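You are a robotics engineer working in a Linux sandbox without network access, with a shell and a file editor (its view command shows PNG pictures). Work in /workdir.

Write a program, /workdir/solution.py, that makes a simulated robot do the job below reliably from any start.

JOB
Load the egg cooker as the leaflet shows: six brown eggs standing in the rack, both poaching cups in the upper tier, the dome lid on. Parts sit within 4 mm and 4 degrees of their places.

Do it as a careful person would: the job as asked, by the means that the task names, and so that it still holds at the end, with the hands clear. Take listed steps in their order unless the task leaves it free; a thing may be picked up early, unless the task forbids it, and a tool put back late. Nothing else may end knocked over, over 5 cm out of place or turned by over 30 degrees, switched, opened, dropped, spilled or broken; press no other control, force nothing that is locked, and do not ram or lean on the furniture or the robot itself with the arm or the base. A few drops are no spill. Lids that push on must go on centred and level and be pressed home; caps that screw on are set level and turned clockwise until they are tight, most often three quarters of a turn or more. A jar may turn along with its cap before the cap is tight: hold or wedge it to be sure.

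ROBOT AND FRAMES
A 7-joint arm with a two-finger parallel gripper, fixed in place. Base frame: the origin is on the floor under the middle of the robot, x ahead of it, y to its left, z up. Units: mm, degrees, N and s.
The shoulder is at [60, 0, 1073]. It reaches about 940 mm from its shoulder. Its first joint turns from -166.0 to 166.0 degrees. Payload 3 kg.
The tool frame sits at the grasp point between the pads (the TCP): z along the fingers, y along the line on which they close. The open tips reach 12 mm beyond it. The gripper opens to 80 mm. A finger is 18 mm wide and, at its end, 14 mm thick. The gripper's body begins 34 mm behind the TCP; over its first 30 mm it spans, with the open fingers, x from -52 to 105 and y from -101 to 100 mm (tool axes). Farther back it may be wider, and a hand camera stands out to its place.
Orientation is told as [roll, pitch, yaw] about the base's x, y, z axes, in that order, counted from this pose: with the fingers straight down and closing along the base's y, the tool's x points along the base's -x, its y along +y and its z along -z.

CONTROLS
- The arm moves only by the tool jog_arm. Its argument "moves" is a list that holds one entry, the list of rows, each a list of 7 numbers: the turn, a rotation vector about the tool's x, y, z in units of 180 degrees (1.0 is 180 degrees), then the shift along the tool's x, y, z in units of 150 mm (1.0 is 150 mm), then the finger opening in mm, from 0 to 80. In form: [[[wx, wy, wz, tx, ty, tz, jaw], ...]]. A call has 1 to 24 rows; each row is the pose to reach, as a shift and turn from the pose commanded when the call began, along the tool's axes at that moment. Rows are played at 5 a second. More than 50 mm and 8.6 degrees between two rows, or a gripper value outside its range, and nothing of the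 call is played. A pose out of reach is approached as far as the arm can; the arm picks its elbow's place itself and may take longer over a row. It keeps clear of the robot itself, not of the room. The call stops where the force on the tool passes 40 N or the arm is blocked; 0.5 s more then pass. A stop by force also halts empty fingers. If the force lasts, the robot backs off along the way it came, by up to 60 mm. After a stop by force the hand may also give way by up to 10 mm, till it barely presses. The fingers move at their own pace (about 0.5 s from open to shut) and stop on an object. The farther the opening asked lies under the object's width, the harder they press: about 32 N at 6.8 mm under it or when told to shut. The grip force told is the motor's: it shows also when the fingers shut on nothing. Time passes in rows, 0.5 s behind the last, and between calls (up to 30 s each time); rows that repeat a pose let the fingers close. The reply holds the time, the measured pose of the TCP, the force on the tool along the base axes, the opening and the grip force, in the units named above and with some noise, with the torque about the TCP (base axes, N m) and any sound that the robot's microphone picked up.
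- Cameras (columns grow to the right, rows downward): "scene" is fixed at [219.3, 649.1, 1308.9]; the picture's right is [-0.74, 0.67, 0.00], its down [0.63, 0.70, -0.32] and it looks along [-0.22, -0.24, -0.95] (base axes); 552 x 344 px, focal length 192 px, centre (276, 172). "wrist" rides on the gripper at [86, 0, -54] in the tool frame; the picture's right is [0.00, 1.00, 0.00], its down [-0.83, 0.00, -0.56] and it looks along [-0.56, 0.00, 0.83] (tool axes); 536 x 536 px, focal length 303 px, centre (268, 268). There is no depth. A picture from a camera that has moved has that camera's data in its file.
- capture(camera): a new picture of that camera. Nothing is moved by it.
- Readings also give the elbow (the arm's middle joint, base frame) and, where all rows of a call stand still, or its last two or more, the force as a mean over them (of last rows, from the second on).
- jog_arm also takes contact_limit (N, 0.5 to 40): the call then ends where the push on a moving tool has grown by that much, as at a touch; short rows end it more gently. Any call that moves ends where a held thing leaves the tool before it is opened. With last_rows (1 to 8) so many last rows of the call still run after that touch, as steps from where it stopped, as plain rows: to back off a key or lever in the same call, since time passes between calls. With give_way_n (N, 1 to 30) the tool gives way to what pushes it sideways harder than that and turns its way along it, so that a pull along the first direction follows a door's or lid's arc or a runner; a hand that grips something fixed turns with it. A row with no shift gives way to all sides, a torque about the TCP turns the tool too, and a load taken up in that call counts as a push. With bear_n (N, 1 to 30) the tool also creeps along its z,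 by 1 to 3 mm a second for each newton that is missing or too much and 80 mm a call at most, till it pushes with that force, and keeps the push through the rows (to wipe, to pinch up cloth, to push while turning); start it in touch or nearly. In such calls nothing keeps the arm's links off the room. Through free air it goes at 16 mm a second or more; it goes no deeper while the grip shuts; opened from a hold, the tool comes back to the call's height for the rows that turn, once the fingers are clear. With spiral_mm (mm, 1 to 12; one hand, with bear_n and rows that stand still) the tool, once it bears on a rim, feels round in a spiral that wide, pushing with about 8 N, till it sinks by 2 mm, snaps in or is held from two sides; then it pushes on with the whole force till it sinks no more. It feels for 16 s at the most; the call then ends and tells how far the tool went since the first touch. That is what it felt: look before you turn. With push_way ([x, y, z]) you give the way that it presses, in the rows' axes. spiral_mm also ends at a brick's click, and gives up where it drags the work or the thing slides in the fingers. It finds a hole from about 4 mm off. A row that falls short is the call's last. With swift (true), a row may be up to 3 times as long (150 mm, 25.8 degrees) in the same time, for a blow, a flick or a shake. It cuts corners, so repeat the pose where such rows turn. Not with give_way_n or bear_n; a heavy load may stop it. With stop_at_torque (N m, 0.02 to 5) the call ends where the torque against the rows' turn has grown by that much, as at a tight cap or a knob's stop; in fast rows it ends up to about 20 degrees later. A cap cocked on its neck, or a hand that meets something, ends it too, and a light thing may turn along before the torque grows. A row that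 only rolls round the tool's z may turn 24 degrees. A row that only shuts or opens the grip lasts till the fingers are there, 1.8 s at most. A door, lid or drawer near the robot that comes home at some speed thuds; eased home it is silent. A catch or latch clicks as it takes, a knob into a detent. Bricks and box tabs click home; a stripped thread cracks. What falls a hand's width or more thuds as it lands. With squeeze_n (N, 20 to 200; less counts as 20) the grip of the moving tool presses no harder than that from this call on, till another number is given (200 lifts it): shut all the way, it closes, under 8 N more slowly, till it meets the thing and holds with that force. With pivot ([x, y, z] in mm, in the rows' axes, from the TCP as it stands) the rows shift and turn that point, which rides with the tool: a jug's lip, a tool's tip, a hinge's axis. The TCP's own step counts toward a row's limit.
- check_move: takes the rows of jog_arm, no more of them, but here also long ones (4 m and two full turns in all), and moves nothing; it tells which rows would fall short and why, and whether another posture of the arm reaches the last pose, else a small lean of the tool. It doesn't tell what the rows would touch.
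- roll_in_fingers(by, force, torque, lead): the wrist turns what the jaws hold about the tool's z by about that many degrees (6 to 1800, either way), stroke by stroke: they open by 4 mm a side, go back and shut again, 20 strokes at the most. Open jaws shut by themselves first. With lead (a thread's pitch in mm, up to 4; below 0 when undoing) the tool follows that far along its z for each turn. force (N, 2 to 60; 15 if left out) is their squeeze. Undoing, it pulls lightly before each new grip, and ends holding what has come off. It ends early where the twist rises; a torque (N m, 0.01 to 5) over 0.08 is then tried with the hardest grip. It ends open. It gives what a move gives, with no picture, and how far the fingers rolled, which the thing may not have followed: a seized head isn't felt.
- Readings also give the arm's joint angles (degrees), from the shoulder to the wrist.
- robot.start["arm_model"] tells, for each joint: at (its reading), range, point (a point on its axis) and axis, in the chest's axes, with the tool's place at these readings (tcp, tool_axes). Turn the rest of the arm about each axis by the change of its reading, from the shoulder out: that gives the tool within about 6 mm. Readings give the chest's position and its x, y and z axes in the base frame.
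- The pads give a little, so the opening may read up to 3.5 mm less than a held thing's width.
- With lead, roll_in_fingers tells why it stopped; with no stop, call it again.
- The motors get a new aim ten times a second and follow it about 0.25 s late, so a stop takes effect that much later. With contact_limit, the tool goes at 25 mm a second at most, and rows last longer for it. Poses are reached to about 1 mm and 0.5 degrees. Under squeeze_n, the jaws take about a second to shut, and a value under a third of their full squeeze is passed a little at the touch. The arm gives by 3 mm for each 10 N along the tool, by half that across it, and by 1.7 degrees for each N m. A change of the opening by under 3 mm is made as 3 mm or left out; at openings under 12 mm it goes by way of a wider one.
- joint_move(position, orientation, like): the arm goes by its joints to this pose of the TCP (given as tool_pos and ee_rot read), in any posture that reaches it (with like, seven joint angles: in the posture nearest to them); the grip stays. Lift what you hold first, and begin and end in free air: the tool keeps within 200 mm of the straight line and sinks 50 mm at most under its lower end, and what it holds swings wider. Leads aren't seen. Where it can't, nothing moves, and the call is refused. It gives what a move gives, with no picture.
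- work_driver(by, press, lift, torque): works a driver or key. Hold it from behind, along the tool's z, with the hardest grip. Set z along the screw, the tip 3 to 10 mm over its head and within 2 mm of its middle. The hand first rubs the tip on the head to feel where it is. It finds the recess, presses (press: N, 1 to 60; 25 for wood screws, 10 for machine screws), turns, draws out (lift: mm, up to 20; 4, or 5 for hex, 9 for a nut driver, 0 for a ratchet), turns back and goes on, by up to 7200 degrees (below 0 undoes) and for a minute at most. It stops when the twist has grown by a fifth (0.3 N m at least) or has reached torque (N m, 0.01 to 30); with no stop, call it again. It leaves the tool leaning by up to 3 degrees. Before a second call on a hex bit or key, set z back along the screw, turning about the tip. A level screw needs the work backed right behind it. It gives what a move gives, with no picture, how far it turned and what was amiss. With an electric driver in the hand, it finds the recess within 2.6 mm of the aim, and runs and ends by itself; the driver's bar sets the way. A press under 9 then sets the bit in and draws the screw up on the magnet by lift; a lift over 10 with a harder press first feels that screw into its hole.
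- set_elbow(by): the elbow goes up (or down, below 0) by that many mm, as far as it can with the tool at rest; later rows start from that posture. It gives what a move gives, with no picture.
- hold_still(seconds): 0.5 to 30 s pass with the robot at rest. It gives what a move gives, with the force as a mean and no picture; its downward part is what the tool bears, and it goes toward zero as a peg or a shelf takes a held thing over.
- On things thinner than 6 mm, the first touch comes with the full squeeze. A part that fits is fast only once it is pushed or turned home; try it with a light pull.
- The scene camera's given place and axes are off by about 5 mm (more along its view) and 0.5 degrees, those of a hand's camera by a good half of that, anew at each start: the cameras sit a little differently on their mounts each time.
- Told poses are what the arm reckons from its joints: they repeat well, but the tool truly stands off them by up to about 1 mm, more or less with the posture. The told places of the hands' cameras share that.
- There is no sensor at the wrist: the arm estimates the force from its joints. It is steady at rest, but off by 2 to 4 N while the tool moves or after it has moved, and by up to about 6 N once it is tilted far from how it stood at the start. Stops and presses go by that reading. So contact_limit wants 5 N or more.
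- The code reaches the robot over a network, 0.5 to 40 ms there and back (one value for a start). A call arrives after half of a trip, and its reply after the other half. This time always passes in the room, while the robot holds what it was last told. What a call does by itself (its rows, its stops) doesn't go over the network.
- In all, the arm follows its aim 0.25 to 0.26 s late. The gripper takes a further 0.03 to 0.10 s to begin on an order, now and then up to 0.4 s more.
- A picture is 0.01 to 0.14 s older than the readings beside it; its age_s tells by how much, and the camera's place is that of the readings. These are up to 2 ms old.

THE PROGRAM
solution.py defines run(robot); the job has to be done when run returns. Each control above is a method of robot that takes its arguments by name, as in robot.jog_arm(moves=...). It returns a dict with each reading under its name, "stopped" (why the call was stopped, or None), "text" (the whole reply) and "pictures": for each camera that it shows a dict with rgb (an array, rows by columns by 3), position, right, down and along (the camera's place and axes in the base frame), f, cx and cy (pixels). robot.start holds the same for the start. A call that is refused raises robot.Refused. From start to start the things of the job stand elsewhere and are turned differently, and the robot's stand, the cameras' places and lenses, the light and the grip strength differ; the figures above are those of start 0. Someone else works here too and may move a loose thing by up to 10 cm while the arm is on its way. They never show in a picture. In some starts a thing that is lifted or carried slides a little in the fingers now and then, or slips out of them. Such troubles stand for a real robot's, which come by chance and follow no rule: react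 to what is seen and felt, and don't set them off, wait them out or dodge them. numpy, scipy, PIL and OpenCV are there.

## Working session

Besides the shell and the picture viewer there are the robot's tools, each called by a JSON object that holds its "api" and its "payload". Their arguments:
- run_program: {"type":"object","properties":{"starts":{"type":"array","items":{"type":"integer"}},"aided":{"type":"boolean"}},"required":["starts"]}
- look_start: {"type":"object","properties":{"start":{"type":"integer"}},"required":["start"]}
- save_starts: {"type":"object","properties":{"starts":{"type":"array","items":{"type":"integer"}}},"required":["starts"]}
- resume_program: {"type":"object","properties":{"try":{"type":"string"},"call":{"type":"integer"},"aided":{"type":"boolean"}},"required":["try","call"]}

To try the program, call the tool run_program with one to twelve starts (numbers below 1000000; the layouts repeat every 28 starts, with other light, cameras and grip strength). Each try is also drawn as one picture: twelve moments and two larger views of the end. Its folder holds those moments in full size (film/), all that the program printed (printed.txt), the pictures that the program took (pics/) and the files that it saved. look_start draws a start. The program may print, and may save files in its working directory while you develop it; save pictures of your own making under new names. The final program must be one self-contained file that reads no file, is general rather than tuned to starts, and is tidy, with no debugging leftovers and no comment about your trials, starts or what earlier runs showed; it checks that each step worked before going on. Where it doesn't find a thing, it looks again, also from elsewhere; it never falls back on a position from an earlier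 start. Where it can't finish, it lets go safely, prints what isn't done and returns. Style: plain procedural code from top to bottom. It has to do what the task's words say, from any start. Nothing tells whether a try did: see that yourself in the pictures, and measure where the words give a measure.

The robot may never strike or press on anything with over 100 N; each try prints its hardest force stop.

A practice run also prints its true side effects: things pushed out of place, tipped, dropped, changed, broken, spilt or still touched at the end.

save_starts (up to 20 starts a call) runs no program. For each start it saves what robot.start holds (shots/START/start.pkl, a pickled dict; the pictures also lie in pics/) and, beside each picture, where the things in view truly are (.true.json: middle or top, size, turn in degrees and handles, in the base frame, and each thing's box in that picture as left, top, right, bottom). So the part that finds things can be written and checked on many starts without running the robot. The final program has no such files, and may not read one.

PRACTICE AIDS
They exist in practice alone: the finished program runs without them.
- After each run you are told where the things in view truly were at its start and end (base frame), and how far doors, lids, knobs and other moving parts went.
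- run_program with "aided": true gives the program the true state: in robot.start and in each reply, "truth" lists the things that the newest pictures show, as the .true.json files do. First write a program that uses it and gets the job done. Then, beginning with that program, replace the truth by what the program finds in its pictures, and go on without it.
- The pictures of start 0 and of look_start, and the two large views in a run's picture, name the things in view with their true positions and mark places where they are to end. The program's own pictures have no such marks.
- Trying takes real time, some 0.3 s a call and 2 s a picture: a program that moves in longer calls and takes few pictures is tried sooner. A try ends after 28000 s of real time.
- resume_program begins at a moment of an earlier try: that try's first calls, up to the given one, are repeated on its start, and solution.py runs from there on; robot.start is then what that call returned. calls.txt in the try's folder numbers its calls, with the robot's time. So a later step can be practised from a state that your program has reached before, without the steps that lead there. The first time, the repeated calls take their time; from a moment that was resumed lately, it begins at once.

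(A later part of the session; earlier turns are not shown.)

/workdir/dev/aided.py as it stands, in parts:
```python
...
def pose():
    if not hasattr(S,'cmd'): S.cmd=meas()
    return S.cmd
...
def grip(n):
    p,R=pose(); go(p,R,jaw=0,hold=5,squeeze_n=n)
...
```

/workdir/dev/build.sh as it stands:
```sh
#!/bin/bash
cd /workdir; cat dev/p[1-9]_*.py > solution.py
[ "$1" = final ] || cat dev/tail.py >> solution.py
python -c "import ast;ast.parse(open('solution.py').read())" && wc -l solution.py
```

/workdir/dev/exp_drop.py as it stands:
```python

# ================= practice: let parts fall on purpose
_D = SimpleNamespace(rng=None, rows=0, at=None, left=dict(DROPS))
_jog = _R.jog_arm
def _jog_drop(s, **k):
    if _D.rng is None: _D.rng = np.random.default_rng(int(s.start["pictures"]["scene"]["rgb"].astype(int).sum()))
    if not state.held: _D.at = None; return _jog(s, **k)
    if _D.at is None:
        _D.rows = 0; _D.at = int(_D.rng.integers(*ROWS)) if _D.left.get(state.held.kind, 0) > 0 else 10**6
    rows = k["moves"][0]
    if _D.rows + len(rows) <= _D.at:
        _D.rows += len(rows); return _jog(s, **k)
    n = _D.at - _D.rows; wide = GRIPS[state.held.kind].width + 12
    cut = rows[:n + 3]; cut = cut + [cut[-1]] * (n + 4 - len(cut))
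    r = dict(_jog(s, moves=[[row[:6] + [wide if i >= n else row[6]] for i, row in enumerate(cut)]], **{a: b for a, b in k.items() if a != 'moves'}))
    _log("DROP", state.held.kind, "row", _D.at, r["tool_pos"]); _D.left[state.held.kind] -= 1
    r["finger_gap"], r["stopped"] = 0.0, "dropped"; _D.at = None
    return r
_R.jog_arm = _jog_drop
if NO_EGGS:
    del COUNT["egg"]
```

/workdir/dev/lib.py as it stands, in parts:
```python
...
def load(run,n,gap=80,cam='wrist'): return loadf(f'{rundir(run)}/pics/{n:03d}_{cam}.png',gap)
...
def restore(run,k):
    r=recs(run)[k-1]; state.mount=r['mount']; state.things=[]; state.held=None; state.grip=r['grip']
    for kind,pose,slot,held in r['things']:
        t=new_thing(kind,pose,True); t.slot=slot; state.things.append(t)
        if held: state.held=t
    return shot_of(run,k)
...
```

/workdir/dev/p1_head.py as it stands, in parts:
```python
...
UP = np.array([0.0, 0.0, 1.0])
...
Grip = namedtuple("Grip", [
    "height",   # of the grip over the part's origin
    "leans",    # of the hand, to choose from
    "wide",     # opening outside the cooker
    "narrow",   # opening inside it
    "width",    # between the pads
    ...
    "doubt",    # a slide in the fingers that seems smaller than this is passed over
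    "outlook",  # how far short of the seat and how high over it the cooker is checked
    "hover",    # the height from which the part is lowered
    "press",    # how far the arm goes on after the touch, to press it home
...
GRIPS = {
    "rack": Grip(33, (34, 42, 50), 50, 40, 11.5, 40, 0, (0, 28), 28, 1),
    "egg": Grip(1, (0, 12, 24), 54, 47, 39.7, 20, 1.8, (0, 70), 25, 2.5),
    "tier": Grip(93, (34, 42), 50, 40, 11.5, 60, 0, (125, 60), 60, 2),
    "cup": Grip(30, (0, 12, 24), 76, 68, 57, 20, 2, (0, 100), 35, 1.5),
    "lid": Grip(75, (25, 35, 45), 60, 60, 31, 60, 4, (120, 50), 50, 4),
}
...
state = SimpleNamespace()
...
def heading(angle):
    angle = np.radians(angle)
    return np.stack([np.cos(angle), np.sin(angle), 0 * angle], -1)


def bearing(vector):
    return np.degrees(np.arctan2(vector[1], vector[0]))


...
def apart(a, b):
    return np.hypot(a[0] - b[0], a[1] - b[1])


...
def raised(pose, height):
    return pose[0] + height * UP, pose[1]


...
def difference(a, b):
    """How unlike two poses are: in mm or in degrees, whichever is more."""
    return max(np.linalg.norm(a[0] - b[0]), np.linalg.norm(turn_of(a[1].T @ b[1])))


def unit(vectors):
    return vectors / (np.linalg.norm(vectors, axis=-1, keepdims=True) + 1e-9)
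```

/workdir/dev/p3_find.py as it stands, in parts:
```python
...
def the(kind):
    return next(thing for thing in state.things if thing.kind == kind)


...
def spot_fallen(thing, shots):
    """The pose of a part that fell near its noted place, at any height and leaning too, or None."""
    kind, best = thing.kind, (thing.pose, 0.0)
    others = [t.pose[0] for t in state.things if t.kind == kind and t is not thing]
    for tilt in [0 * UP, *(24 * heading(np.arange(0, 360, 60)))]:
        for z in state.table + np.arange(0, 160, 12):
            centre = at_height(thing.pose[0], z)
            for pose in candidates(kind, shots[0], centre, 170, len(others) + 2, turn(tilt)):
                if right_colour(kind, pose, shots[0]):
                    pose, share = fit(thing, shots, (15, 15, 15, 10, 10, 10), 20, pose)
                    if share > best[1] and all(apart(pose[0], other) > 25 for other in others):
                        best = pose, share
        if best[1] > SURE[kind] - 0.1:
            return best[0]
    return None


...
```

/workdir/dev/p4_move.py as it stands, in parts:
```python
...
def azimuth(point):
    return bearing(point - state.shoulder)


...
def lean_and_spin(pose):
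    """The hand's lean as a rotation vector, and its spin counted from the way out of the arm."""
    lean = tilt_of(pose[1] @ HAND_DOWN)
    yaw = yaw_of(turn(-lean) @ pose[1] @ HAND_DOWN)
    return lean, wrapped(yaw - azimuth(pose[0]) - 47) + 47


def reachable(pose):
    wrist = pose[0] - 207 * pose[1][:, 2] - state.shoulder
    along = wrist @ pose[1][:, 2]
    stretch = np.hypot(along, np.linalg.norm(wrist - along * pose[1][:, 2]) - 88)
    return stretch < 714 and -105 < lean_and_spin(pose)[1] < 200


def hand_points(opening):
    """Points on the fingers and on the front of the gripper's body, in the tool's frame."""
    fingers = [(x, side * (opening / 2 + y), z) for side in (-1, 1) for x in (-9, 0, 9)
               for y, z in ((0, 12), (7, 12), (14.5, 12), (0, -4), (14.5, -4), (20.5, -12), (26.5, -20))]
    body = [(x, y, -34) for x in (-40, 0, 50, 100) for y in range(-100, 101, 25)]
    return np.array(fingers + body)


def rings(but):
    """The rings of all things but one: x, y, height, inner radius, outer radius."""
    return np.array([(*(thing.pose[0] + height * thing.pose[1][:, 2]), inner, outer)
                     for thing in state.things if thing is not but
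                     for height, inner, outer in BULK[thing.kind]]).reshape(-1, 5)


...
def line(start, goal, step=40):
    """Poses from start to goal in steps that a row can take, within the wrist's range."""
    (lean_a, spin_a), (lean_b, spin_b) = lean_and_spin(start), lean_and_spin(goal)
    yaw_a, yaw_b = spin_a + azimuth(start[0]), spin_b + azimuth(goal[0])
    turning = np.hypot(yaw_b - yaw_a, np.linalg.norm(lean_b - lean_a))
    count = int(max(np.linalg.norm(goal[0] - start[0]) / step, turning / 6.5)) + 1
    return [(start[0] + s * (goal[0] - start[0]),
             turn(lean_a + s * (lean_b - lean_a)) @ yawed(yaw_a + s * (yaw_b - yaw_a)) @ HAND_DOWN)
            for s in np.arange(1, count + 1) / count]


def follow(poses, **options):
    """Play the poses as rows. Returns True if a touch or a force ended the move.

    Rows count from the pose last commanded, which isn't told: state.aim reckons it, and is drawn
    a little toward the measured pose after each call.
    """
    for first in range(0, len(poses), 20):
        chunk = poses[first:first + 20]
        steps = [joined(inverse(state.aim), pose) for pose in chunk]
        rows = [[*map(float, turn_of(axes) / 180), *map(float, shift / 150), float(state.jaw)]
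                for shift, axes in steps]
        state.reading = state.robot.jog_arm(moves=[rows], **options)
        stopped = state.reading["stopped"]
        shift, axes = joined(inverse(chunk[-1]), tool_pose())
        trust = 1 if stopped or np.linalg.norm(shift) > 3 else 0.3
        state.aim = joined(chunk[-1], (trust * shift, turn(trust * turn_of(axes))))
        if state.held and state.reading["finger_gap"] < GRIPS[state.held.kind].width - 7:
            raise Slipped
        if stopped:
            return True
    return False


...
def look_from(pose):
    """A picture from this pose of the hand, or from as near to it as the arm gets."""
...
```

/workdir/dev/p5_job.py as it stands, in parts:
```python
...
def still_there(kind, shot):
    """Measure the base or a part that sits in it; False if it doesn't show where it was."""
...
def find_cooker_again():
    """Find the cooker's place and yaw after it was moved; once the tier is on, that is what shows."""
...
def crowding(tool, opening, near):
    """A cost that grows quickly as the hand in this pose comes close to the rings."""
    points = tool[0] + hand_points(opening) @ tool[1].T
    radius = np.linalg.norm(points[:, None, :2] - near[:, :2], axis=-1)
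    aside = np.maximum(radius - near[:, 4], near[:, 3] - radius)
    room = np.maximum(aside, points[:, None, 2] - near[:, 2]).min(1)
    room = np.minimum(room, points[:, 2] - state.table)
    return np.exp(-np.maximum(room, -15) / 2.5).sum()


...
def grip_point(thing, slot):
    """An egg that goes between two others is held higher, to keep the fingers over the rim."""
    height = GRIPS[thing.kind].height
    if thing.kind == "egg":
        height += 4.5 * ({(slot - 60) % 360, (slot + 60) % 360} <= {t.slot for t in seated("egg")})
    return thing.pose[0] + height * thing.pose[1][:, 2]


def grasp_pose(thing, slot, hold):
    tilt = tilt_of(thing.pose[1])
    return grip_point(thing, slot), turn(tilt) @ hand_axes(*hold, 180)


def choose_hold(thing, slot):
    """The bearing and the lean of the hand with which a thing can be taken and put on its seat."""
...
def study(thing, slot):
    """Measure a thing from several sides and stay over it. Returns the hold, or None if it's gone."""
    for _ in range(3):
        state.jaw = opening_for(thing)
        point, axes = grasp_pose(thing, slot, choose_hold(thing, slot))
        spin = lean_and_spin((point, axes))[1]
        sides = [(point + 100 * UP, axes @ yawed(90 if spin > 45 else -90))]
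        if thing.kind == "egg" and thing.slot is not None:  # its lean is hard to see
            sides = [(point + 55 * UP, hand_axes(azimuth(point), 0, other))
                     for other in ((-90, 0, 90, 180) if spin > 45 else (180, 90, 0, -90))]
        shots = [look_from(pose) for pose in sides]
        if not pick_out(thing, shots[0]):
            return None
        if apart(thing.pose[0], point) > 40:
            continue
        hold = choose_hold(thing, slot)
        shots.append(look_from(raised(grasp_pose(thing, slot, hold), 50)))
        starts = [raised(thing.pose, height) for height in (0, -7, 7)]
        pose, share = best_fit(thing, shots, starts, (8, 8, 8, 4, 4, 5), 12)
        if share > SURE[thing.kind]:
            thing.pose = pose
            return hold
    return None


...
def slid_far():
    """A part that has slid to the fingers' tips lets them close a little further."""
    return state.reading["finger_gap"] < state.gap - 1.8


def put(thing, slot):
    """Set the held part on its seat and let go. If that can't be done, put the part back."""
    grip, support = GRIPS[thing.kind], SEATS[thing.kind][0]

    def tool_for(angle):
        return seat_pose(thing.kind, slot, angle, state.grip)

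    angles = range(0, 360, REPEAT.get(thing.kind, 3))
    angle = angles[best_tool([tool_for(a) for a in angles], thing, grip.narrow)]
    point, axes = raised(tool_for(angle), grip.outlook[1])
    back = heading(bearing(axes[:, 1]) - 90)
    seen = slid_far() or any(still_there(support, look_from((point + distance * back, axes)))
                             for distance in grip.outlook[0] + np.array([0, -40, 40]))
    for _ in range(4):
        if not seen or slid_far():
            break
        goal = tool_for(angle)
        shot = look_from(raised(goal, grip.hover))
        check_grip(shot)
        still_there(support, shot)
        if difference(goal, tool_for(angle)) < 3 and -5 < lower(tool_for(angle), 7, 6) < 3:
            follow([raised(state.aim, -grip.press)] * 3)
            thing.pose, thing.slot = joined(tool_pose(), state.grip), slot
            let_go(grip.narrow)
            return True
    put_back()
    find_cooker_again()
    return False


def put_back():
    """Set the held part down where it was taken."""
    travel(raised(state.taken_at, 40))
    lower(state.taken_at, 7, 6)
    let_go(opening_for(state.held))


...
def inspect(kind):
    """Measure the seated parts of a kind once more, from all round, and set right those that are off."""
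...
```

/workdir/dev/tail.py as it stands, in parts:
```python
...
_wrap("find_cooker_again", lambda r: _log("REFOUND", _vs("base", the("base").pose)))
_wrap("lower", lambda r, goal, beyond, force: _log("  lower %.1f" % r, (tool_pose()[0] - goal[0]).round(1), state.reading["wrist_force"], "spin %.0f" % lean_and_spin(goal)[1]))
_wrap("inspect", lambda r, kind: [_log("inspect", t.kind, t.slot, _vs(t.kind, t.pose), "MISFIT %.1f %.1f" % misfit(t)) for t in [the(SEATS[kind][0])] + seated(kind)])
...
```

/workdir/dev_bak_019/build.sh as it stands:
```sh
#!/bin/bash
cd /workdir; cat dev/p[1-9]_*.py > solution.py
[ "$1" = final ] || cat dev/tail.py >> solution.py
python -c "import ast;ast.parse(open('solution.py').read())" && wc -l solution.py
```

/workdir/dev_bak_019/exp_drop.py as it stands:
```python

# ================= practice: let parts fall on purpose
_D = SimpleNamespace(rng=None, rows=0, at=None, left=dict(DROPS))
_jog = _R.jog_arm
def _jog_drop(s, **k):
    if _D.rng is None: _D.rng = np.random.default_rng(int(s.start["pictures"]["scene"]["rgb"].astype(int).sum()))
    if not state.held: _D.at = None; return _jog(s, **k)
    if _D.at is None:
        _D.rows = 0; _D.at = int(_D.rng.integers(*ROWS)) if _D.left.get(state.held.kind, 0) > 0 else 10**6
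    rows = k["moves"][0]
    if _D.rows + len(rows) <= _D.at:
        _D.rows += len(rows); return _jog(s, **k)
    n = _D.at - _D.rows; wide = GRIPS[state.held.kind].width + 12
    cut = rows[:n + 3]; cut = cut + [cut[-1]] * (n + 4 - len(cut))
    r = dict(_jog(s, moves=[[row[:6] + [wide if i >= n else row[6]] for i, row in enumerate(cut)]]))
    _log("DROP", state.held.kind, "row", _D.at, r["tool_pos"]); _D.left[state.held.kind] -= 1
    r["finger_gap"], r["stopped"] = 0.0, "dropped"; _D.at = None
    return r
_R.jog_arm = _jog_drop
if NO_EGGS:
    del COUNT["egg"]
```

View /workdir/runs/020_start36/film.png

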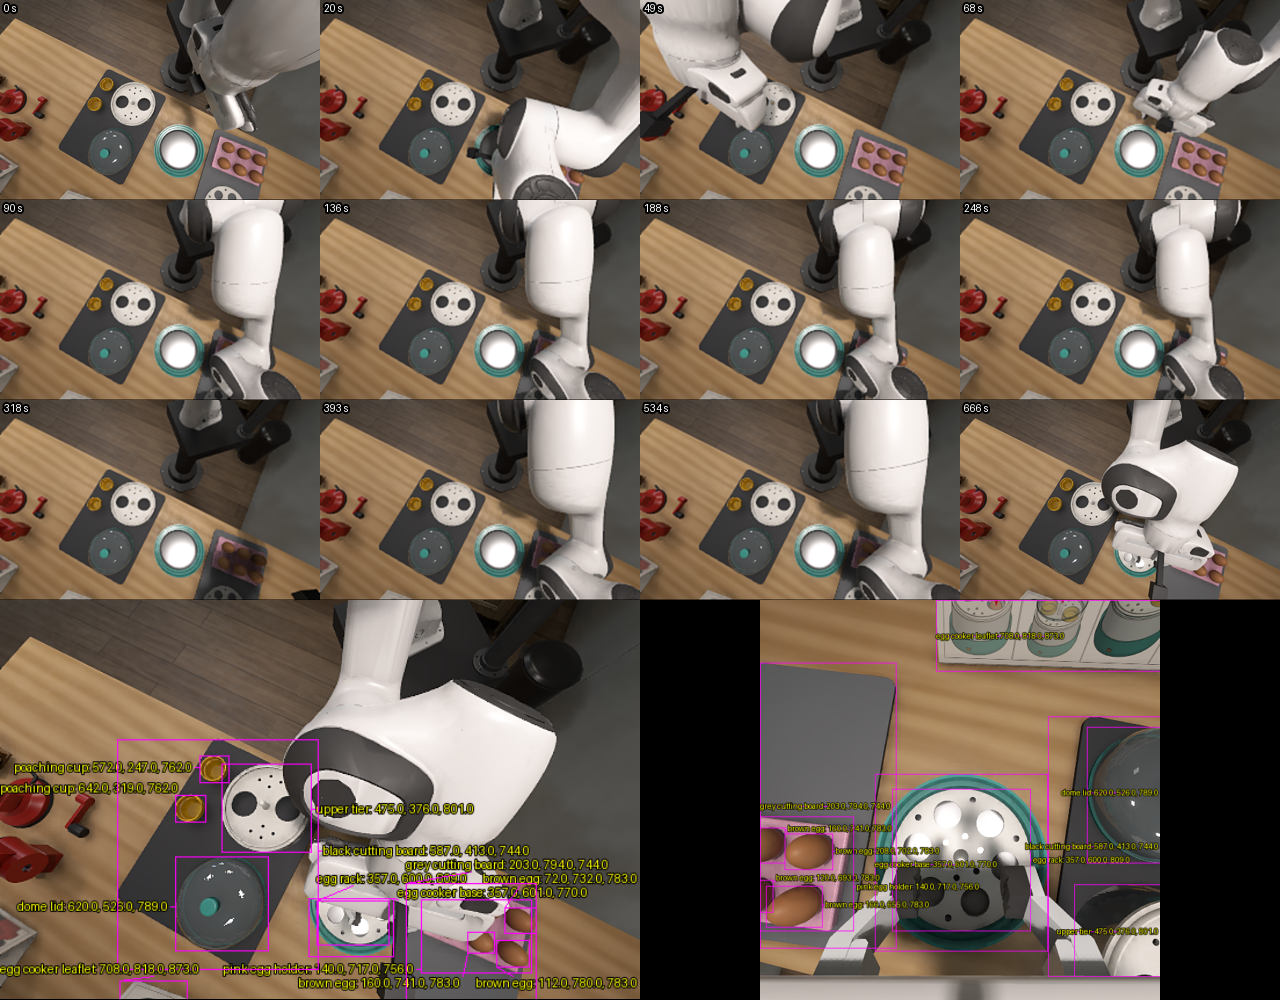

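```bash
cd /workdir; tail -5 runs/020_start34/calls.txt; python - <<'E'
p='/workdir/dev/p1_head.py'; s=open(p).read()
s=s.replace('''    "outlook",  # how far short of the seat and how high over it the cooker is checked
''','''    "outlook",  # heights over the seat from which the cooker shows past the held part
''')
s=s.replace('Grip(33, (34, 42, 50), 50, 40, 11.5, 40, 0, (0, 28), 28, 1)','Grip(33, (34, 36, 38, 42, 46, 52), 50, 40, 11.5, 40, 0, (28, 60), 28, 1)')
s=s.replace('1.8, (0, 70), 25','1.8, (70, 110), 25').replace('0, (125, 60), 60','0, (), 60').replace('2, (0, 100), 35','2, (100, 140), 35').replace('4, (120, 50), 50','4, (), 50')
open(p,'w').write(s)

p='/workdir/dev/p3_find.py'; s=open(p).read()
s=s.replace('''                    if share > best[1] and all(apart(pose[0], other) > 25 for other in others):
                        best = pose, share''','''                    free = all(apart(pose[0], other) > 25 for other in others)
                    if share > best[1] and free and pose[0][2] > state.table - 5:
                        best = pose, share''')
open(p,'w').write(s)

p='/workdir/dev/p4_move.py'; s=open(p).read()
s=s.replace('''def reachable(pose):
    wrist = pose[0] - 207 * pose[1][:, 2] - state.shoulder
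    along = wrist @ pose[1][:, 2]
    stretch = np.hypot(along, np.linalg.norm(wrist - along * pose[1][:, 2]) - 88)
    return stretch < 714 and -105 < lean_and_spin(pose)[1] < 200
''','''def wrist(pose):
    """The middle of the arm's wrist: behind the hand, and off its axis toward the shoulder."""
    along = pose[1][:, 2]
    inward = state.shoulder - pose[0]
    return pose[0] - 207 * along + 88 * unit(inward - (inward @ along) * along)


def reachable(pose):
    return np.linalg.norm(wrist(pose) - state.shoulder) < 714 and -105 < lean_and_spin(pose)[1] < 200
''')
s=s.replace("turning / 6.5","turning / 6")
s=s.replace('''    """Play the poses as rows. Returns True if a touch or a force ended the move.
''','''    """Play the poses as rows. Returns True if a touch, a force or the arm's reach ended the move.
''')
s=s.replace('''        if stopped:
            return True
    return False''','''        if stopped or difference(chunk[-1], state.aim) > 8:
            return True
    return False''')
open(p,'w').write(s)

p='/workdir/dev/p5_job.py'; s=open(p).read()
s=s.replace('''    """A cost that grows quickly as the hand in this pose comes close to the rings."""
    points = tool[0] + hand_points(opening) @ tool[1].T
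''','''    """A cost that grows quickly as the hand and the wrist in this pose come close to the rings."""
    points = np.vstack([tool[0] + hand_points(opening) @ tool[1].T,
                        wrist(tool) - 75 * UP + 45 * heading(np.arange(0, 360, 45))])
''')
s=s.replace("        if apart(thing.pose[0], point) > 40:\n","        if apart(grip_point(thing, slot), point) > 40:\n")
s=s.replace('''    point, axes = raised(tool_for(angle), grip.outlook[1])
    back = heading(bearing(axes[:, 1]) - 90)
    seen = slid_far() or any(still_there(support, look_from((point + distance * back, axes)))
                             for distance in grip.outlook[0] + np.array([0, -40, 40]))
''','''    seen = not grip.outlook or slid_far() or any(
        still_there(support, look_from(raised(tool_for(angle), height))) for height in grip.outlook)
''')
s=s.replace('''    put_back()
    find_cooker_again()
    return False
''','''    put_back()
    find_cooker_again()
    if thing.kind == "tier":  # it may have come down on the eggs
        inspect("egg")
    return False
''')
open(p,'w').write(s)
p='/workdir/dev/tail.py'; s=open(p).read()
s=s.replace('''"spin %.0f" % lean_and_spin(goal)[1]))''','''"spin %.0f" % lean_and_spin(goal)[1], "wrist", wrist(goal).round(), "j5 %.0f" % state.reading["joint angles"][4], "elbow", np.round(state.reading["elbow"])))''')
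open(p,'w').write(s)
E
python - <<'E'
import pickle,glob
s=pickle.load(open(glob.glob('/workdir/shots/*/start.pkl')[0],'rb'))
print(list(s))
E
cat > dev/t_hold.py <<'E'
exec(open('/workdir/dev/lib.py').read())
state.shoulder=np.array([60,0,1073.])
for d in sorted(glob.glob('/workdir/runs/01[678]_*')):
    run=os.path.basename(d)
    k=[int(l.split('#')[1].split()[0]) for l in open(d+'/log.txt') if 'study rack' in l][0]
    restore(run,k); state.table=the('base').pose[0][2]
    out=[]
    for kind in ('rack',):
        th=the(kind); t0=time.time(); h=choose_hold(th,0); g=grasp_pose(th,0,h); w=wrist(g)
        e=min((t for t in state.things if t.kind=='egg'),key=lambda t:apart(t.pose[0],w))
        print(run,kind,h,'rho %.0f az %.0f'%(apart(g[0],state.shoulder),azimuth(g[0])),'wrist',w.round(),'egg apart %.0f'%apart(e.pose[0],w),'%.1fs'%(time.time()-t0))
E
export OMP_NUM_THREADS=1 OPENBLAS_NUM_THREADS=1; python dev/t_hold.py
```

```text
126 324.1 s jog_arm
127 325.0 s jog_arm
128 325.0 s capture
129 329.4 s jog_arm
130 331.5 s jog_arm
['stopped', 'text', 'time_s', 'tool_pos', 'ee_rot', 'wrist_force', 'torque', 'finger_gap', 'grip_force', 'joint angles', 'elbow', 'chest position', 'chest axes', 'pictures', 'arm_model']
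016_start7 rack (75, 36) rho 883 az 77 wrist [215. 673. 896.] egg apart 33 0.5s
016_start8 rack (75, 38) rho 887 az 77 wrist [216. 672. 891.] egg apart 30 0.6s
017_start10 rack (75, 34) rho 876 az 76 wrist [221. 668. 903.] egg apart 38 0.5s
017_start11 rack (75, 34) rho 864 az 75 wrist [233. 653. 903.] egg apart 43 0.7s
017_start12 rack (75, 34) rho 859 az 77 wrist [203. 655. 903.] egg apart 44 0.8s
017_start13 rack (75, 34) rho 877 az 76 wrist [222. 668. 903.] egg apart 41 0.7s
017_start14 rack (75, 34) rho 874 az 77 wrist [216. 667. 904.] egg apart 40 0.5s
017_start15 rack (75, 34) rho 881 az 77 wrist [214. 675. 903.] egg apart 35 0.5s
017_start16 rack (75, 34) rho 866 az 76 wrist [228. 656. 904.] egg apart 27 0.5s
017_start9 rack (75, 34) rho 866 az 76 wrist [224. 657. 903.] egg apart 40 0.5s
018_start11 rack (75, 34) rho 864 az 75 wrist [233. 653. 903.] egg apart 43 0.5s
018_start12 rack (75, 36) rho 884 az 76 wrist [223. 672. 896.] egg apart 37 0.6s
018_start17 rack (75, 34) rho 870 az 76 wrist [222. 661. 903.] egg apart 31 0.5s
018_start18 rack (75, 34) rho 875 az 76 wrist [228. 665. 903.] egg apart 36 0.5s
018_start19 rack (75, 34) rho 877 az 76 wrist [229. 667. 903.] egg apart 32 0.5s
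018_start20 rack (75, 34) rho 873 az 76 wrist [230. 663. 903.] egg apart 42 0.5s
018_start21 rack (75, 34) rho 880 az 75 wrist [233. 669. 903.] egg apart 38 0.5s
018_start22 rack (75, 38) rho 886 az 76 wrist [232. 668. 890.] egg apart 50 0.5s
018_start23 rack (75, 34) rho 878 az 76 wrist [227. 669. 903.] egg apart 26 0.5s
018_start24 rack (75, 38) rho 885 az 76 wrist [230. 667. 890.] egg apart 30 0.5s
018_start25 rack (75, 34) rho 873 az 76 wrist [225. 664. 903.] egg apart 31 0.5s
018_start26 rack (75, 34) rho 879 az 76 wrist [225. 670. 902.] egg apart 24 0.5s
```

```bash
cd /workdir; cat > dev/exp_drop_tail.py <<'E'
if NO_EGGS:
    _install, _inspect = install, inspect
    def install(kind, slot):
        if kind != "egg": _install(kind, slot)
    def inspect(kind):
        if kind != "egg": _inspect(kind)
E
python - <<'E'
p='/workdir/dev/exp_drop.py'; s=open(p).read()
s=s[:s.index('if NO_EGGS')]+open('/workdir/dev/exp_drop_tail.py').read()
open(p,'w').write(s)
E
rm dev/exp_drop_tail.py; dev/build.sh; echo 'DROPS=dict(rack=2,tier=2,cup=1,lid=2); ROWS=(8,19); NO_EGGS=True' >> solution.py; cat dev/exp_drop.py >> solution.py
```

```text
1173 solution.py
```

{"api": "run_program", "payload": {"starts": [36,41,42,43,44,50], "aided": true}}

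```text
start 36: the program ran to its end; ended at 558 s after 244 calls; force stops 0; side effects: none; picture: runs/021_start36/film.png
truly, at the start (base frame, mm): egg cooker base middle [357.0, 601.0, 770.0], turned -44.0 degrees; egg rack middle [260.0, 864.0, 773.0], turned -27.0 degrees; brown egg middle [72.0, 733.0, 783.0], turned -40.0 degrees; brown egg middle [120.0, 693.0, 783.0], turned -40.0 degrees; brown egg middle [168.0, 654.0, 783.0], turned -40.0 degrees; brown egg middle [112.0, 780.0, 783.0], turned -40.0 degrees; brown egg middle [159.0, 741.0, 783.0], turned -40.0 degrees; brown egg middle [207.0, 702.0, 783.0], turned -40.0 degrees; upper tier middle [475.0, 376.0, 801.0], turned -24.0 degrees; poaching cup middle [572.0, 247.0, 762.0], turned -44.0 degrees; poaching cup middle [642.0, 319.0, 762.0], turned -44.0 degrees; dome lid middle [620.0, 526.0, 789.0], turned -44.0 degrees; pink egg holder middle [140.0, 717.0, 756.0], turned -39.0 degrees; black cutting board middle [587.0, 413.0, 744.0], turned -44.0 degrees; grey cutting board middle [203.0, 794.0, 744.0], turned -39.0 degrees
truly, at the end (base frame, mm): egg cooker base middle [357.0, 601.0, 770.0], turned -44.0 degrees; egg rack middle [358.0, 600.0, 809.0], turned -44.0 degrees; brown egg middle [72.0, 733.0, 783.0], turned -40.0 degrees; brown egg middle [120.0, 693.0, 783.0], turned -40.0 degrees; brown egg middle [168.0, 654.0, 783.0], turned -40.0 degrees; brown egg middle [112.0, 780.0, 783.0], turned -40.0 degrees; brown egg middle [159.0, 741.0, 783.0], turned -40.0 degrees; brown egg middle [207.0, 702.0, 783.0], turned -40.0 degrees; upper tier middle [358.0, 600.0, 845.0], turned -44.0 degrees; poaching cup middle [388.0, 570.0, 860.0], turned 20.0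 degrees; poaching cup middle [327.0, 632.0, 860.0], turned 16.0 degrees; dome lid middle [356.0, 601.0, 903.0], turned -20.0 degrees; pink egg holder middle [140.0, 717.0, 756.0], turned -39.0 degrees; grey cutting board middle [203.0, 794.0, 744.0], turned -39.0 degrees; black cutting board middle [587.0, 413.0, 744.0], turned -44.0 degrees
The egg cooker is loaded.

start 41: the program ran to its end; ended at 711 s after 304 calls; force stops 0; side effects: none; picture: runs/021_start41/film.png
truly, at the start (base frame, mm): egg cooker base middle [396.0, 630.0, 770.0], turned -57.0 degrees; egg rack middle [268.0, 851.0, 773.0], turned -35.0 degrees; brown egg middle [65.0, 745.0, 783.0], turned -47.0 degrees; brown egg middle [107.0, 700.0, 783.0], turned -48.0 degrees; brown egg middle [150.0, 655.0, 783.0], turned -48.0 degrees; brown egg middle [110.0, 788.0, 783.0], turned -47.0 degrees; brown egg middle [152.0, 743.0, 783.0], turned -47.0 degrees; brown egg middle [195.0, 698.0, 783.0], turned -47.0 degrees; upper tier middle [501.0, 387.0, 801.0], turned -28.0 degrees; poaching cup middle [590.0, 252.0, 762.0], turned -48.0 degrees; poaching cup middle [664.0, 319.0, 762.0], turned -48.0 degrees; dome lid middle [656.0, 526.0, 789.0], turned -48.0 degrees; black cutting board middle [616.0, 417.0, 744.0], turned -48.0 degrees
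truly, at the end (base frame, mm): egg cooker base middle [396.0, 630.0, 770.0], turned -57.0 degrees; egg rack middle [396.0, 631.0, 809.0], turned -58.0 degrees; brown egg middle [64.0, 746.0, 783.0], turned -47.0 degrees; brown egg middle [107.0, 700.0, 783.0], turned -48.0 degrees; brown egg middle [149.0, 655.0, 783.0], turned -48.0 degrees; brown egg middle [109.0, 788.0, 783.0], turned -47.0 degrees; brown egg middle [152.0, 743.0, 783.0], turned -47.0 degrees; brown egg middle [194.0, 698.0, 783.0], turned -47.0 degrees; upper tier middle [397.0, 630.0, 845.0], turned -58.0 degrees; poaching cup middle [421.0, 594.0, 860.0], turned 2.0 degrees; poaching cup middle [374.0, 667.0, 860.0], turned 3.0 degrees; dome lid middle [193.0, 633.0, 801.0], turned -155.0 degrees; grey cutting board middle [203.0, 790.0, 744.0], turned -47.0 degrees
Stopped: no lid was found. Not done: lid.

start 42: the program ran to its end; ended at 696 s after 303 calls; force stops 0; side effects: none; picture: runs/021_start42/film.png
truly, at the start (base frame, mm): egg cooker base middle [347.0, 600.0, 770.0], turned -50.0 degrees; egg rack middle [260.0, 850.0, 773.0], turned -34.0 degrees; brown egg middle [58.0, 743.0, 783.0], turned -47.0 degrees; brown egg middle [101.0, 698.0, 783.0], turned -47.0 degrees; brown egg middle [143.0, 653.0, 783.0], turned -47.0 degrees; brown egg middle [103.0, 786.0, 783.0], turned -47.0 degrees; brown egg middle [145.0, 741.0, 783.0], turned -47.0 degrees; brown egg middle [188.0, 696.0, 783.0], turned -47.0 degrees; upper tier middle [492.0, 384.0, 801.0], turned -28.0 degrees; poaching cup middle [581.0, 248.0, 762.0], turned -48.0 degrees; poaching cup middle [655.0, 315.0, 762.0], turned -48.0 degrees; dome lid middle [647.0, 523.0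, 789.0], turned -48.0 degrees
truly, at the end (base frame, mm): egg cooker base middle [347.0, 600.0, 770.0], turned -50.0 degrees; egg rack middle [346.0, 600.0, 809.0], turned -51.0 degrees; brown egg middle [58.0, 743.0, 783.0], turned -47.0 degrees; brown egg middle [101.0, 698.0, 783.0], turned -47.0 degrees; brown egg middle [143.0, 653.0, 783.0], turned -47.0 degrees; brown egg middle [103.0, 786.0, 783.0], turned -47.0 degrees; brown egg middle [145.0, 741.0, 783.0], turned -47.0 degrees; brown egg middle [188.0, 696.0, 783.0], turned -47.0 degrees; upper tier middle [347.0, 600.0, 845.0], turned -50.0 degrees; poaching cup middle [319.0, 635.0, 860.0], turned 10.0 degrees; poaching cup middle [374.0, 567.0, 860.0], turned 6.0 degrees; dome lid middle [347.0, 600.0, 903.0], turned -22.0 degrees; pink egg holder middle [123.0, 719.0, 756.0], turned -46.0 degrees; grey cutting board middle [195.0, 788.0, 744.0], turned -46.0 degrees
The egg cooker is loaded.

start 43: the program ran to its end; ended at 407 s after 166 calls; force stops 0; side effects: none; picture: runs/021_start43/film.png
truly, at the start (base frame, mm): egg cooker base middle [361.0, 604.0, 770.0], turned -55.0 degrees; egg rack middle [257.0, 859.0, 773.0], turned -32.0 degrees; brown egg middle [58.0, 745.0, 783.0], turned -45.0 degrees; brown egg middle [103.0, 701.0, 783.0], turned -45.0 degrees; brown egg middle [147.0, 658.0, 783.0], turned -45.0 degrees; brown egg middle [102.0, 789.0, 783.0], turned -45.0 degrees; brown egg middle [146.0, 746.0, 783.0], turned -45.0 degrees; brown egg middle [190.0, 702.0, 783.0], turned -45.0 degrees; upper tier middle [494.0, 391.0, 801.0], turned -28.0 degrees; poaching cup middle [584.0, 255.0, 762.0], turned -48.0 degrees; poaching cup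 middle [658.0, 323.0, 762.0], turned -48.0 degrees; dome lid middle [648.0, 531.0, 789.0], turned -48.0 degrees; black cutting board middle [609.0, 421.0, 744.0], turned -48.0 degrees
truly, at the end (base frame, mm): egg cooker base middle [361.0, 604.0, 770.0], turned -54.0 degrees; egg rack middle [361.0, 604.0, 809.0], turned -54.0 degrees; brown egg middle [58.0, 745.0, 783.0], turned -45.0 degrees; brown egg middle [103.0, 701.0, 783.0], turned -45.0 degrees; brown egg middle [147.0, 658.0, 783.0], turned -45.0 degrees; brown egg middle [102.0, 789.0, 783.0], turned -45.0 degrees; brown egg middle [146.0, 746.0, 783.0], turned -45.0 degrees; brown egg middle [190.0, 702.0, 783.0], turned -45.0 degrees; upper tier middle [361.0, 604.0, 845.0], turned -54.0 degrees; poaching cup middle [584.0, 255.0, 762.0], turned -48.0 degrees; poaching cup middle [470.0, 523.0, 759.0], turned -6.0 degrees; dome lid middle [648.0, 531.0, 789.0], turned -48.0 degrees; black cutting board middle [609.0, 421.0, 744.0], turned -48.0 degrees; egg cooker leaflet middle [662.0, 882.0, 873.0], turned -39.0 degrees
Stopped: the hand can't get to where it should be. Not done: cup, lid.

start 44: the program ran to its end; ended at 547 s after 234 calls; force stops 0; side effects: none; picture: runs/021_start44/film.png
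truly, at the start (base frame, mm): egg cooker base middle [361.0, 577.0, 770.0], turned -50.0 degrees; egg rack middle [275.0, 839.0, 773.0], turned -30.0 degrees; brown egg middle [81.0, 716.0, 783.0], turned -43.0 degrees; brown egg middle [127.0, 675.0, 783.0], turned -43.0 degrees; brown egg middle [173.0, 633.0, 783.0], turned -43.0 degrees; brown egg middle [122.0, 762.0, 783.0], turned -43.0 degrees; brown egg middle [168.0, 721.0, 783.0], turned -43.0 degrees; brown egg middle [214.0, 679.0, 783.0], turned -43.0 degrees; upper tier middle [503.0, 369.0, 801.0], turned -24.0 degrees; poaching cup middle [601.0, 239.0, 762.0], turned -44.0 degrees; poaching cup middle [670.0, 311.0, 762.0], turned -44.0 degrees; dome lid middle [648.0, 518.0, 789.0], turned -44.0 degrees
truly, at the end (base frame, mm): egg cooker base middle [361.0, 577.0, 770.0], turned -50.0 degrees; egg rack middle [361.0, 577.0, 809.0], turned -49.0 degrees; brown egg middle [81.0, 716.0, 783.0], turned -43.0 degrees; brown egg middle [127.0, 675.0, 783.0], turned -43.0 degrees; brown egg middle [173.0, 633.0, 783.0], turned -43.0 degrees; brown egg middle [122.0, 762.0, 783.0], turned -43.0 degrees; brown egg middle [168.0, 721.0, 783.0], turned -43.0 degrees; brown egg middle [214.0, 679.0, 783.0], turned -43.0 degrees; upper tier middle [362.0, 577.0, 845.0], turned -50.0 degrees; poaching cup middle [390.0, 544.0, 860.0], turned 13.0 degrees; poaching cup middle [333.0, 610.0, 860.0], turned 14.0 degrees; dome lid middle [361.0, 576.0, 903.0], turned -8.0 degrees; pink egg holder middle [148.0, 698.0, 756.0], turned -42.0 degrees; grey cutting board middle [215.0, 772.0, 744.0], turned -42.0 degrees; black cutting board middle [616.0, 406.0, 744.0], turned -44.0 degrees
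The egg cooker is loaded.

start 50: the program ran to its end; ended at 573 s after 238 calls; force stops 0; side effects: none; picture: runs/021_start50/film.png
truly, at the start (base frame, mm): egg cooker base middle [388.0, 604.0, 770.0], turned -53.0 degrees; egg rack middle [281.0, 858.0, 773.0], turned -37.0 degrees; brown egg middle [72.0, 762.0, 783.0], turned -50.0 degrees; brown egg middle [113.0, 715.0, 783.0], turned -50.0 degrees; brown egg middle [153.0, 668.0, 783.0], turned -50.0 degrees; brown egg middle [119.0, 802.0, 783.0], turned -50.0 degrees; brown egg middle [160.0, 755.0, 783.0], turned -50.0 degrees; brown egg middle [200.0, 708.0, 783.0], turned -50.0 degrees; upper tier middle [516.0, 366.0, 801.0], turned -25.0 degrees; poaching cup middle [612.0, 236.0, 762.0], turned -45.0 degrees; poaching cup middle [683.0, 307.0, 762.0], turned -45.0 degrees; dome lid middle [663.0, 514.0, 789.0], turned -45.0 degrees; pink egg holder middle [136.0, 735.0, 756.0], turned -49.0 degrees
truly, at the end (base frame, mm): egg cooker base middle [388.0, 604.0, 770.0], turned -53.0 degrees; egg rack middle [387.0, 603.0, 809.0], turned -53.0 degrees; brown egg middle [72.0, 762.0, 783.0], turned -50.0 degrees; brown egg middle [113.0, 715.0, 783.0], turned -50.0 degrees; brown egg middle [153.0, 668.0, 783.0], turned -50.0 degrees; brown egg middle [119.0, 802.0, 783.0], turned -50.0 degrees; brown egg middle [160.0, 755.0, 783.0], turned -50.0 degrees; brown egg middle [200.0, 708.0, 783.0], turned -50.0 degrees; upper tier middle [386.0, 605.0, 845.0], turned -54.0 degrees; poaching cup middle [413.0, 571.0, 860.0], turned 9.0 degrees; poaching cup middle [360.0, 641.0, 860.0], turned -18.0 degrees; dome lid middle [654.0, 533.0, 790.0], turned 177.0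 degrees
Stopped: no lid was found. Not done: lid.
```

```bash
cd /workdir; for d in runs/021_*; do echo == $d; grep -E "DROP|HUNT|STOP|None" $d/log.txt | sed -e 's/yaw [-0-9.]* tilt/tilt/; s/truetilt.*share/share/' | cut -c1-190; done; grep -h "lower.*wrist \[2[0-9][0-9]\. 6" runs/021*/log.txt | cut -c1-160; tail -8 runs/021_start43/log.txt | cut -c1-200
```

```text
== runs/021_start36
  93.8 #15 DROP rack row 18 [356.5, 600.2, 844.9]
 110.8 #18 HUNT rack True [357.0 599.7 783.9] tilt(-0.0 0.0) ERR (-1.0 -0.2 0.4) yaw -0.2 share 0.51 [([358.0, 600.0, 809.0], 0)]
 158.6 #22 DROP tier row 9 [422.9, 473.0, 958.4]
 174.3 #25 HUNT tier True [470.2 375.0 747.6] tilt(0.0 -0.1) ERR (-0.8 -0.1 0.1) yaw 0.3 share 0.97 [([471.0, 375.0, 801.0], 0)]
 211.8 #27 DROP tier row 18 [356.4, 600.9, 944.9]
 230.3 #30 HUNT tier True [355.2 600.8 792.3] tilt(0.1 -0.3) ERR (-0.8 -0.4 0.8) yaw 0.6 share 0.90 [([356.0, 601.0, 845.0], 0)]
 281.1 #34 DROP cup row 13 [508.8, 449.7, 966.3]
 301.5 #37 HUNT cup True [572.2 384.8 745.3] tilt(0.4 2.2) ERR (-0.7 0.4 -2.2) yaw - share 0.84 [([572.0, 247.0, 762.0], 0), ([573.0, 385.0, 762.0], 0)]
 446.6 #57 DROP lid row 11 [505.5, 558.4, 1004.7]
 462.1 #60 HUNT lid True [617.8 525.7 749.3] tilt(-0.4 -0.3) ERR (-1.5 0.5 1.3) yaw - share 0.83 [([619.0, 525.0, 789.0], 0)]
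 488.7 #62 DROP lid row 18 [354.9, 599.9, 986.7]
 505.5 #65 HUNT lid True [357.3 600.8 862.9] tilt(0.2 -0.6) ERR (-0.6 -0.7 0.9) yaw - share 0.54 [([358.0, 601.0, 903.0], 0)]
== runs/021_start41
  92.8 #15 DROP rack row 8 [304.8, 787.4, 875.4]
 107.7 #18 HUNT rack True [268.4 851.7 747.6] tilt(-0.0 -0.1) ERR (0.4 -0.3 0.1) yaw 0.2 share 0.99 [([268.0, 852.0, 773.0], 0)]
 155.1 #22 DROP rack row 11 [350.2, 689.0, 874.8]
 170.5 #25 HUNT rack True [285.9 767.5 748.2] tilt(-0.1 0.1) ERR (-0.2 -0.4 0.7) yaw 0.4 share 0.98 [([286.0, 768.0, 773.0], 0)]
 254.2 #33 DROP tier row 15 [395.7, 629.6, 946.2]
 272.2 #36 HUNT tier True [394.2 606.5 799.2] tilt(0.6 6.9) ERR (-0.2 -0.1 0.3) yaw -0.4 share 0.76 [([395.0, 613.0, 852.0], 7)]
 308.9 #39 DROP tier row 16 [396.7, 630.3, 925.2]
 323.2 #42 HUNT tier True [393.9 627.5 794.9] tilt(1.3 0.9) ERR (0.1 0.3 0.3) yaw -0.3 share 0.77 [([395.0, 628.0, 848.0], 2)]
 403.6 #49 DROP cup row 13 [543.0, 463.4, 966.8]
 424.0 #52 HUNT cup True [602.9 390.2 749.2] tilt(-0.2 -0.7) ERR (-0.2 0.1 1.7) yaw - share 0.95 [([590.0, 252.0, 762.0], 0), ([603.0, 390.0, 762.0], 0)]
 572.2 #72 DROP lid row 18 [396.9, 630.1, 987.6]
 589.1 #75 HUNT lid False [396.9 630.1 749.6] tilt(0.0 0.0) ERR (203.9 -2.9 -10.4) yaw - share 0.00 [([193.0, 633.0, 801.0], 132)]
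== runs/021_start42
 103.9 #16 DROP rack row 13 [347.3, 599.5, 874.2]
 119.9 #19 HUNT rack True [303.1 728.4 779.7] tilt(-7.2 23.4) ERR (-0.1 0.5 -2.1) yaw -2.4 share 0.94 [([300.0, 738.0, 805.0], 25)]
 169.7 #21 DROP rack row 14 [346.3, 599.0, 844.3]
 186.0 #24 HUNT rack True [346.7 600.0 783.3] tilt(0.0 0.0) ERR (-0.3 -0.0 -0.2) yaw 0.1 share 0.51 [([347.0, 600.0, 809.0], 0)]
 243.7 #28 DROP tier row 13 [346.6, 600.6, 958.3]
 261.4 #31 HUNT tier True [399.6 512.8 780.0] tilt(10.2 -18.8) ERR (0.0 0.6 -2.3) yaw -1.7 share 0.79 [([409.0, 495.0, 832.0], 24)]
 296.3 #33 DROP tier row 12 [346.6, 599.2, 950.9]
 316.5 #36 HUNT tier True [360.7 577.9 798.8] tilt(-3.7 5.9) ERR (-0.8 0.4 -0.1) yaw 0.4 share 0.79 [([358.0, 583.0, 852.0], 7)]
 406.3 #43 DROP cup row 11 [515.7, 345.2, 963.4]
 426.6 #46 HUNT cup True [579.4 250.2 748.9] tilt(1.0 -5.1) ERR (-0.3 0.9 1.3) yaw - share 0.86 [([580.0, 248.0, 762.0], 0), ([655.0, 315.0, 762.0], 0)]
 576.2 #66 DROP lid row 9 [609.9, 533.9, 1005.4]
 591.3 #69 HUNT lid True [648.6 523.7 748.2] tilt(-0.2 -0.4) ERR (-0.5 0.4 0.2) yaw - share 0.64 [([649.0, 523.0, 789.0], 0)]
 623.0 #71 DROP lid row 13 [459.7, 571.7, 1004.6]
 638.9 #74 HUNT lid True [562.6 546.3 748.6] tilt(-0.5 -0.4) ERR (-0.7 -0.0 0.6) yaw - share 0.61 [([563.0, 546.0, 789.0], 0)]
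== runs/021_start43
  94.3 #15 DROP rack row 10 [316.6, 712.9, 875.2]
 109.6 #18 HUNT rack True [285.6 803.7 747.6] tilt(-0.2 0.0) ERR (0.5 -0.2 0.1) yaw -0.5 share 0.98 [([285.0, 804.0, 773.0], 0)]
 146.0 #20 DROP rack row 12 [360.3, 603.3, 875.3]
 161.6 #23 HUNT rack True [301.3 761.6 772.7] tilt(-7.6 17.9) ERR (-0.1 0.5 -1.3) yaw -0.9 share 0.93 [([298.0, 769.0, 798.0], 19)]
 247.1 #31 DROP tier row 15 [360.8, 604.3, 944.6]
 265.1 #34 HUNT tier True [378.3 573.0 801.0] tilt(-4.1 6.8) ERR (0.5 -0.7 0.9) yaw 0.1 share 0.76 [([374.0, 580.0, 853.0], 8)]
 302.5 #37 DROP tier row 18 [360.9, 604.4, 918.1]
 317.3 #40 HUNT tier True [361.0 603.8 792.7] tilt(-0.1 -0.1) ERR (1.0 -0.3 1.2) yaw -0.1 share 0.85 [([360.0, 604.0, 845.0], 0)]
 368.2 #44 DROP cup row 17 [415.3, 561.2, 971.9]
 389.7 #47 HUNT cup True [471.6 517.6 745.9] tilt(-6.7 15.4) ERR (-0.1 -1.5 0.8) yaw - share 0.77 [([584.0, 255.0, 762.0], 0), ([470.0, 523.0, 759.0], 20)]
== runs/021_start44
  84.5 #12 DROP rack row 11 [337.0, 651.1, 875.6]
 100.0 #15 HUNT rack True [306.1 749.8 747.3] tilt(0.0 0.0) ERR (0.1 -0.2 -0.2) yaw 0.3 share 0.96 [([306.0, 750.0, 773.0], 0)]
 143.1 #18 DROP rack row 18 [361.3, 576.5, 844.3]
 158.0 #21 HUNT rack True [360.9 576.6 783.1] tilt(0.1 -0.0) ERR (-0.1 -0.4 -0.4) yaw -0.2 share 0.51 [([361.0, 577.0, 809.0], 0)]
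 207.3 #25 DROP tier row 18 [362.0, 577.3, 944.3]
 226.3 #28 HUNT tier True [360.7 577.8 792.1] tilt(0.1 -0.3) ERR (-0.3 0.5 0.6) yaw 0.4 share 0.88 [([361.0, 577.0, 845.0], 0)]
 272.9 #32 DROP cup row 8 [670.5, 310.9, 959.9]
 292.6 #35 HUNT cup True [669.7 311.7 747.9] tilt(1.1 1.1) ERR (-0.0 -0.0 0.4) yaw - share 0.96 [([601.0, 239.0, 762.0], 0), ([670.0, 312.0, 762.0], 0)]
 461.4 #58 DROP lid row 13 [469.0, 554.8, 1005.1]
 477.3 #61 HUNT lid True [555.1 531.2 748.7] tilt(-0.4 -0.4) ERR (-0.1 -0.1 0.7) yaw - share 0.70 [([555.0, 531.0, 789.0], 0)]
 506.9 #63 DROP lid row 18 [360.9, 577.6, 987.0]
 523.6 #66 HUNT lid True [361.3 575.5 861.4] tilt(-0.0 -0.0) ERR (0.3 -0.5 -0.6) yaw - share 0.57 [([361.0, 576.0, 903.0], 0)]
== runs/021_start50
  85.9 #12 DROP rack row 8 [311.2, 785.0, 874.8]
 101.0 #15 HUNT rack True [282.3 858.0 748.0] tilt(-0.1 -0.0) ERR (0.2 -0.0 0.5) yaw 0.4 share 0.98 [([282.0, 858.0, 773.0], 0)]
 138.5 #17 DROP rack row 18 [387.9, 604.4, 845.1]
 155.8 #20 HUNT rack True [386.9 603.4 784.4] tilt(-0.1 0.1) ERR (-0.2 0.4 0.9) yaw -0.1 share 0.53 [([387.0, 603.0, 809.0], 0)]
 205.6 #24 DROP tier row 18 [388.2, 604.8, 944.4]
 224.4 #27 HUNT tier True [386.3 604.7 792.4] tilt(0.0 -0.2) ERR (0.3 0.4 0.9) yaw -0.3 share 0.85 [([386.0, 604.0, 845.0], 0)]
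 268.3 #31 DROP cup row 17 [440.5, 557.9, 972.6]
 289.8 #34 HUNT cup True [517.1 478.0 748.8] tilt(-0.6 -0.2) ERR (-0.1 -0.1 1.3) yaw - share 0.69 [([612.0, 236.0, 762.0], 0), ([517.0, 478.0, 762.0], 0)]
 440.0 #54 DROP lid row 17 [386.2, 604.0, 1004.5]
 456.6 #57 HUNT lid False [386.2 604.0 749.5] tilt(0.0 0.0) ERR (-267.8 71.0 0.5) yaw - share 0.00 [([654.0, 533.0, 790.0], 151)]
  89.5 #15   lower -0.1 [ 0.4 -0.1 -0.1] [-0.7, 0.4, -0.3] spin 178 wrist [214. 672. 889.] j5 -29 elbow [ 151.  310. 1027.]
  88.8 #15   lower -0.3 [ 0.1  0.2 -0.3] [-1.0, -0.1, 0.7] spin 179 wrist [222. 668. 904.] j5 -22 elbow [ 156.  312. 1052.]
 206.9 #27   lower 0.4 [ 0.1 -0.3  0.4] [1.2, -1.1, 1.1] spin 156 wrist [213. 601. 913.] j5 -56 elbow [ 168.  296. 1159.]
 100.3 #16   lower 0.4 [0.1 0.7 0.4] [5.0, 1.9, 1.5] spin 178 wrist [215. 667. 903.] j5 -14 elbow [ 146.  315. 1061.]
 165.8 #21   lower 0.3 [-0.2 -0.4  0.3] [1.4, 1.4, -0.2] spin 196 wrist [244. 620. 992.] j5 -33 elbow [ 196.  277. 1180.]
  90.7 #15   lower 0.4 [-0.  -0.1  0.4] [0.8, -0.6, 0.0] spin 178 wrist [213. 675. 904.] j5 -30 elbow [ 153.  311. 1037.]
 142.2 #20   lower -0.1 [ 0.1 -0.  -0.1] [0.5, 0.5, -1.5] spin 181 wrist [235. 622. 904.] j5 -47 elbow [ 207.  289. 1110.]
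 198.2 #25   lower 0.0 [0.2 0.2 0. ] [0.2, -0.1, 0.2] spin 199 wrist [250. 633. 977.] j5 -53 elbow [ 233.  270. 1132.]
  80.7 #12   lower 0.1 [-0.2 -0.1  0.1] [0.6, -0.5, 1.8] spin 179 wrist [227. 656. 903.] j5 -8 elbow [ 148.  314. 1081.]
  82.3 #12   lower 0.5 [ 0.  -0.   0.5] [-1.2, 0.9, 2.2] spin 179 wrist [231. 667. 890.] j5 -33 elbow [ 163.  307. 1028.]
 134.8 #17   lower -0.2 [-0.1  0.4 -0.2] [-0.3, -0.3, 2.3] spin 180 wrist [232. 667. 890.] j5 -40 elbow [ 165.  305. 1021.]
 364.0 #44   lower 0.3 [0.2 0.3 0.3] [0.6, 0.3, 0.2] spin 47 wrist [580. 284. 987.] j5 -17 elbow [ 330.   99. 1228.]
 368.2 #44 GAP cup 56.6 -> 68.6 from [658. 323. 820.] to [415.3, 561.2, 971.9] taken [658. 323. 780.]
 368.2 #44 SOUND ['heard: thud']
 368.2 #44 DROP cup row 17 [415.3, 561.2, 971.9]
 372.1 #44 SLIPPED in put [415.3, 561.2, 971.9] 0.0
 381.4 #45 MOVED? poaching cup [470.0, 523.0, 759.0] -6.0 20 275
 389.7 #47 HUNT cup True [471.6 517.6 745.9] yaw -0.0 tilt(-6.7 15.4) ERR (-0.1 -1.5 0.8) yaw - truetilt 20 share 0.77 [([584.0, 255.0, 762.0], 0), ([470.0, 523.0, 759.0], 20)]
 406.7 #47 end cpu 103
```

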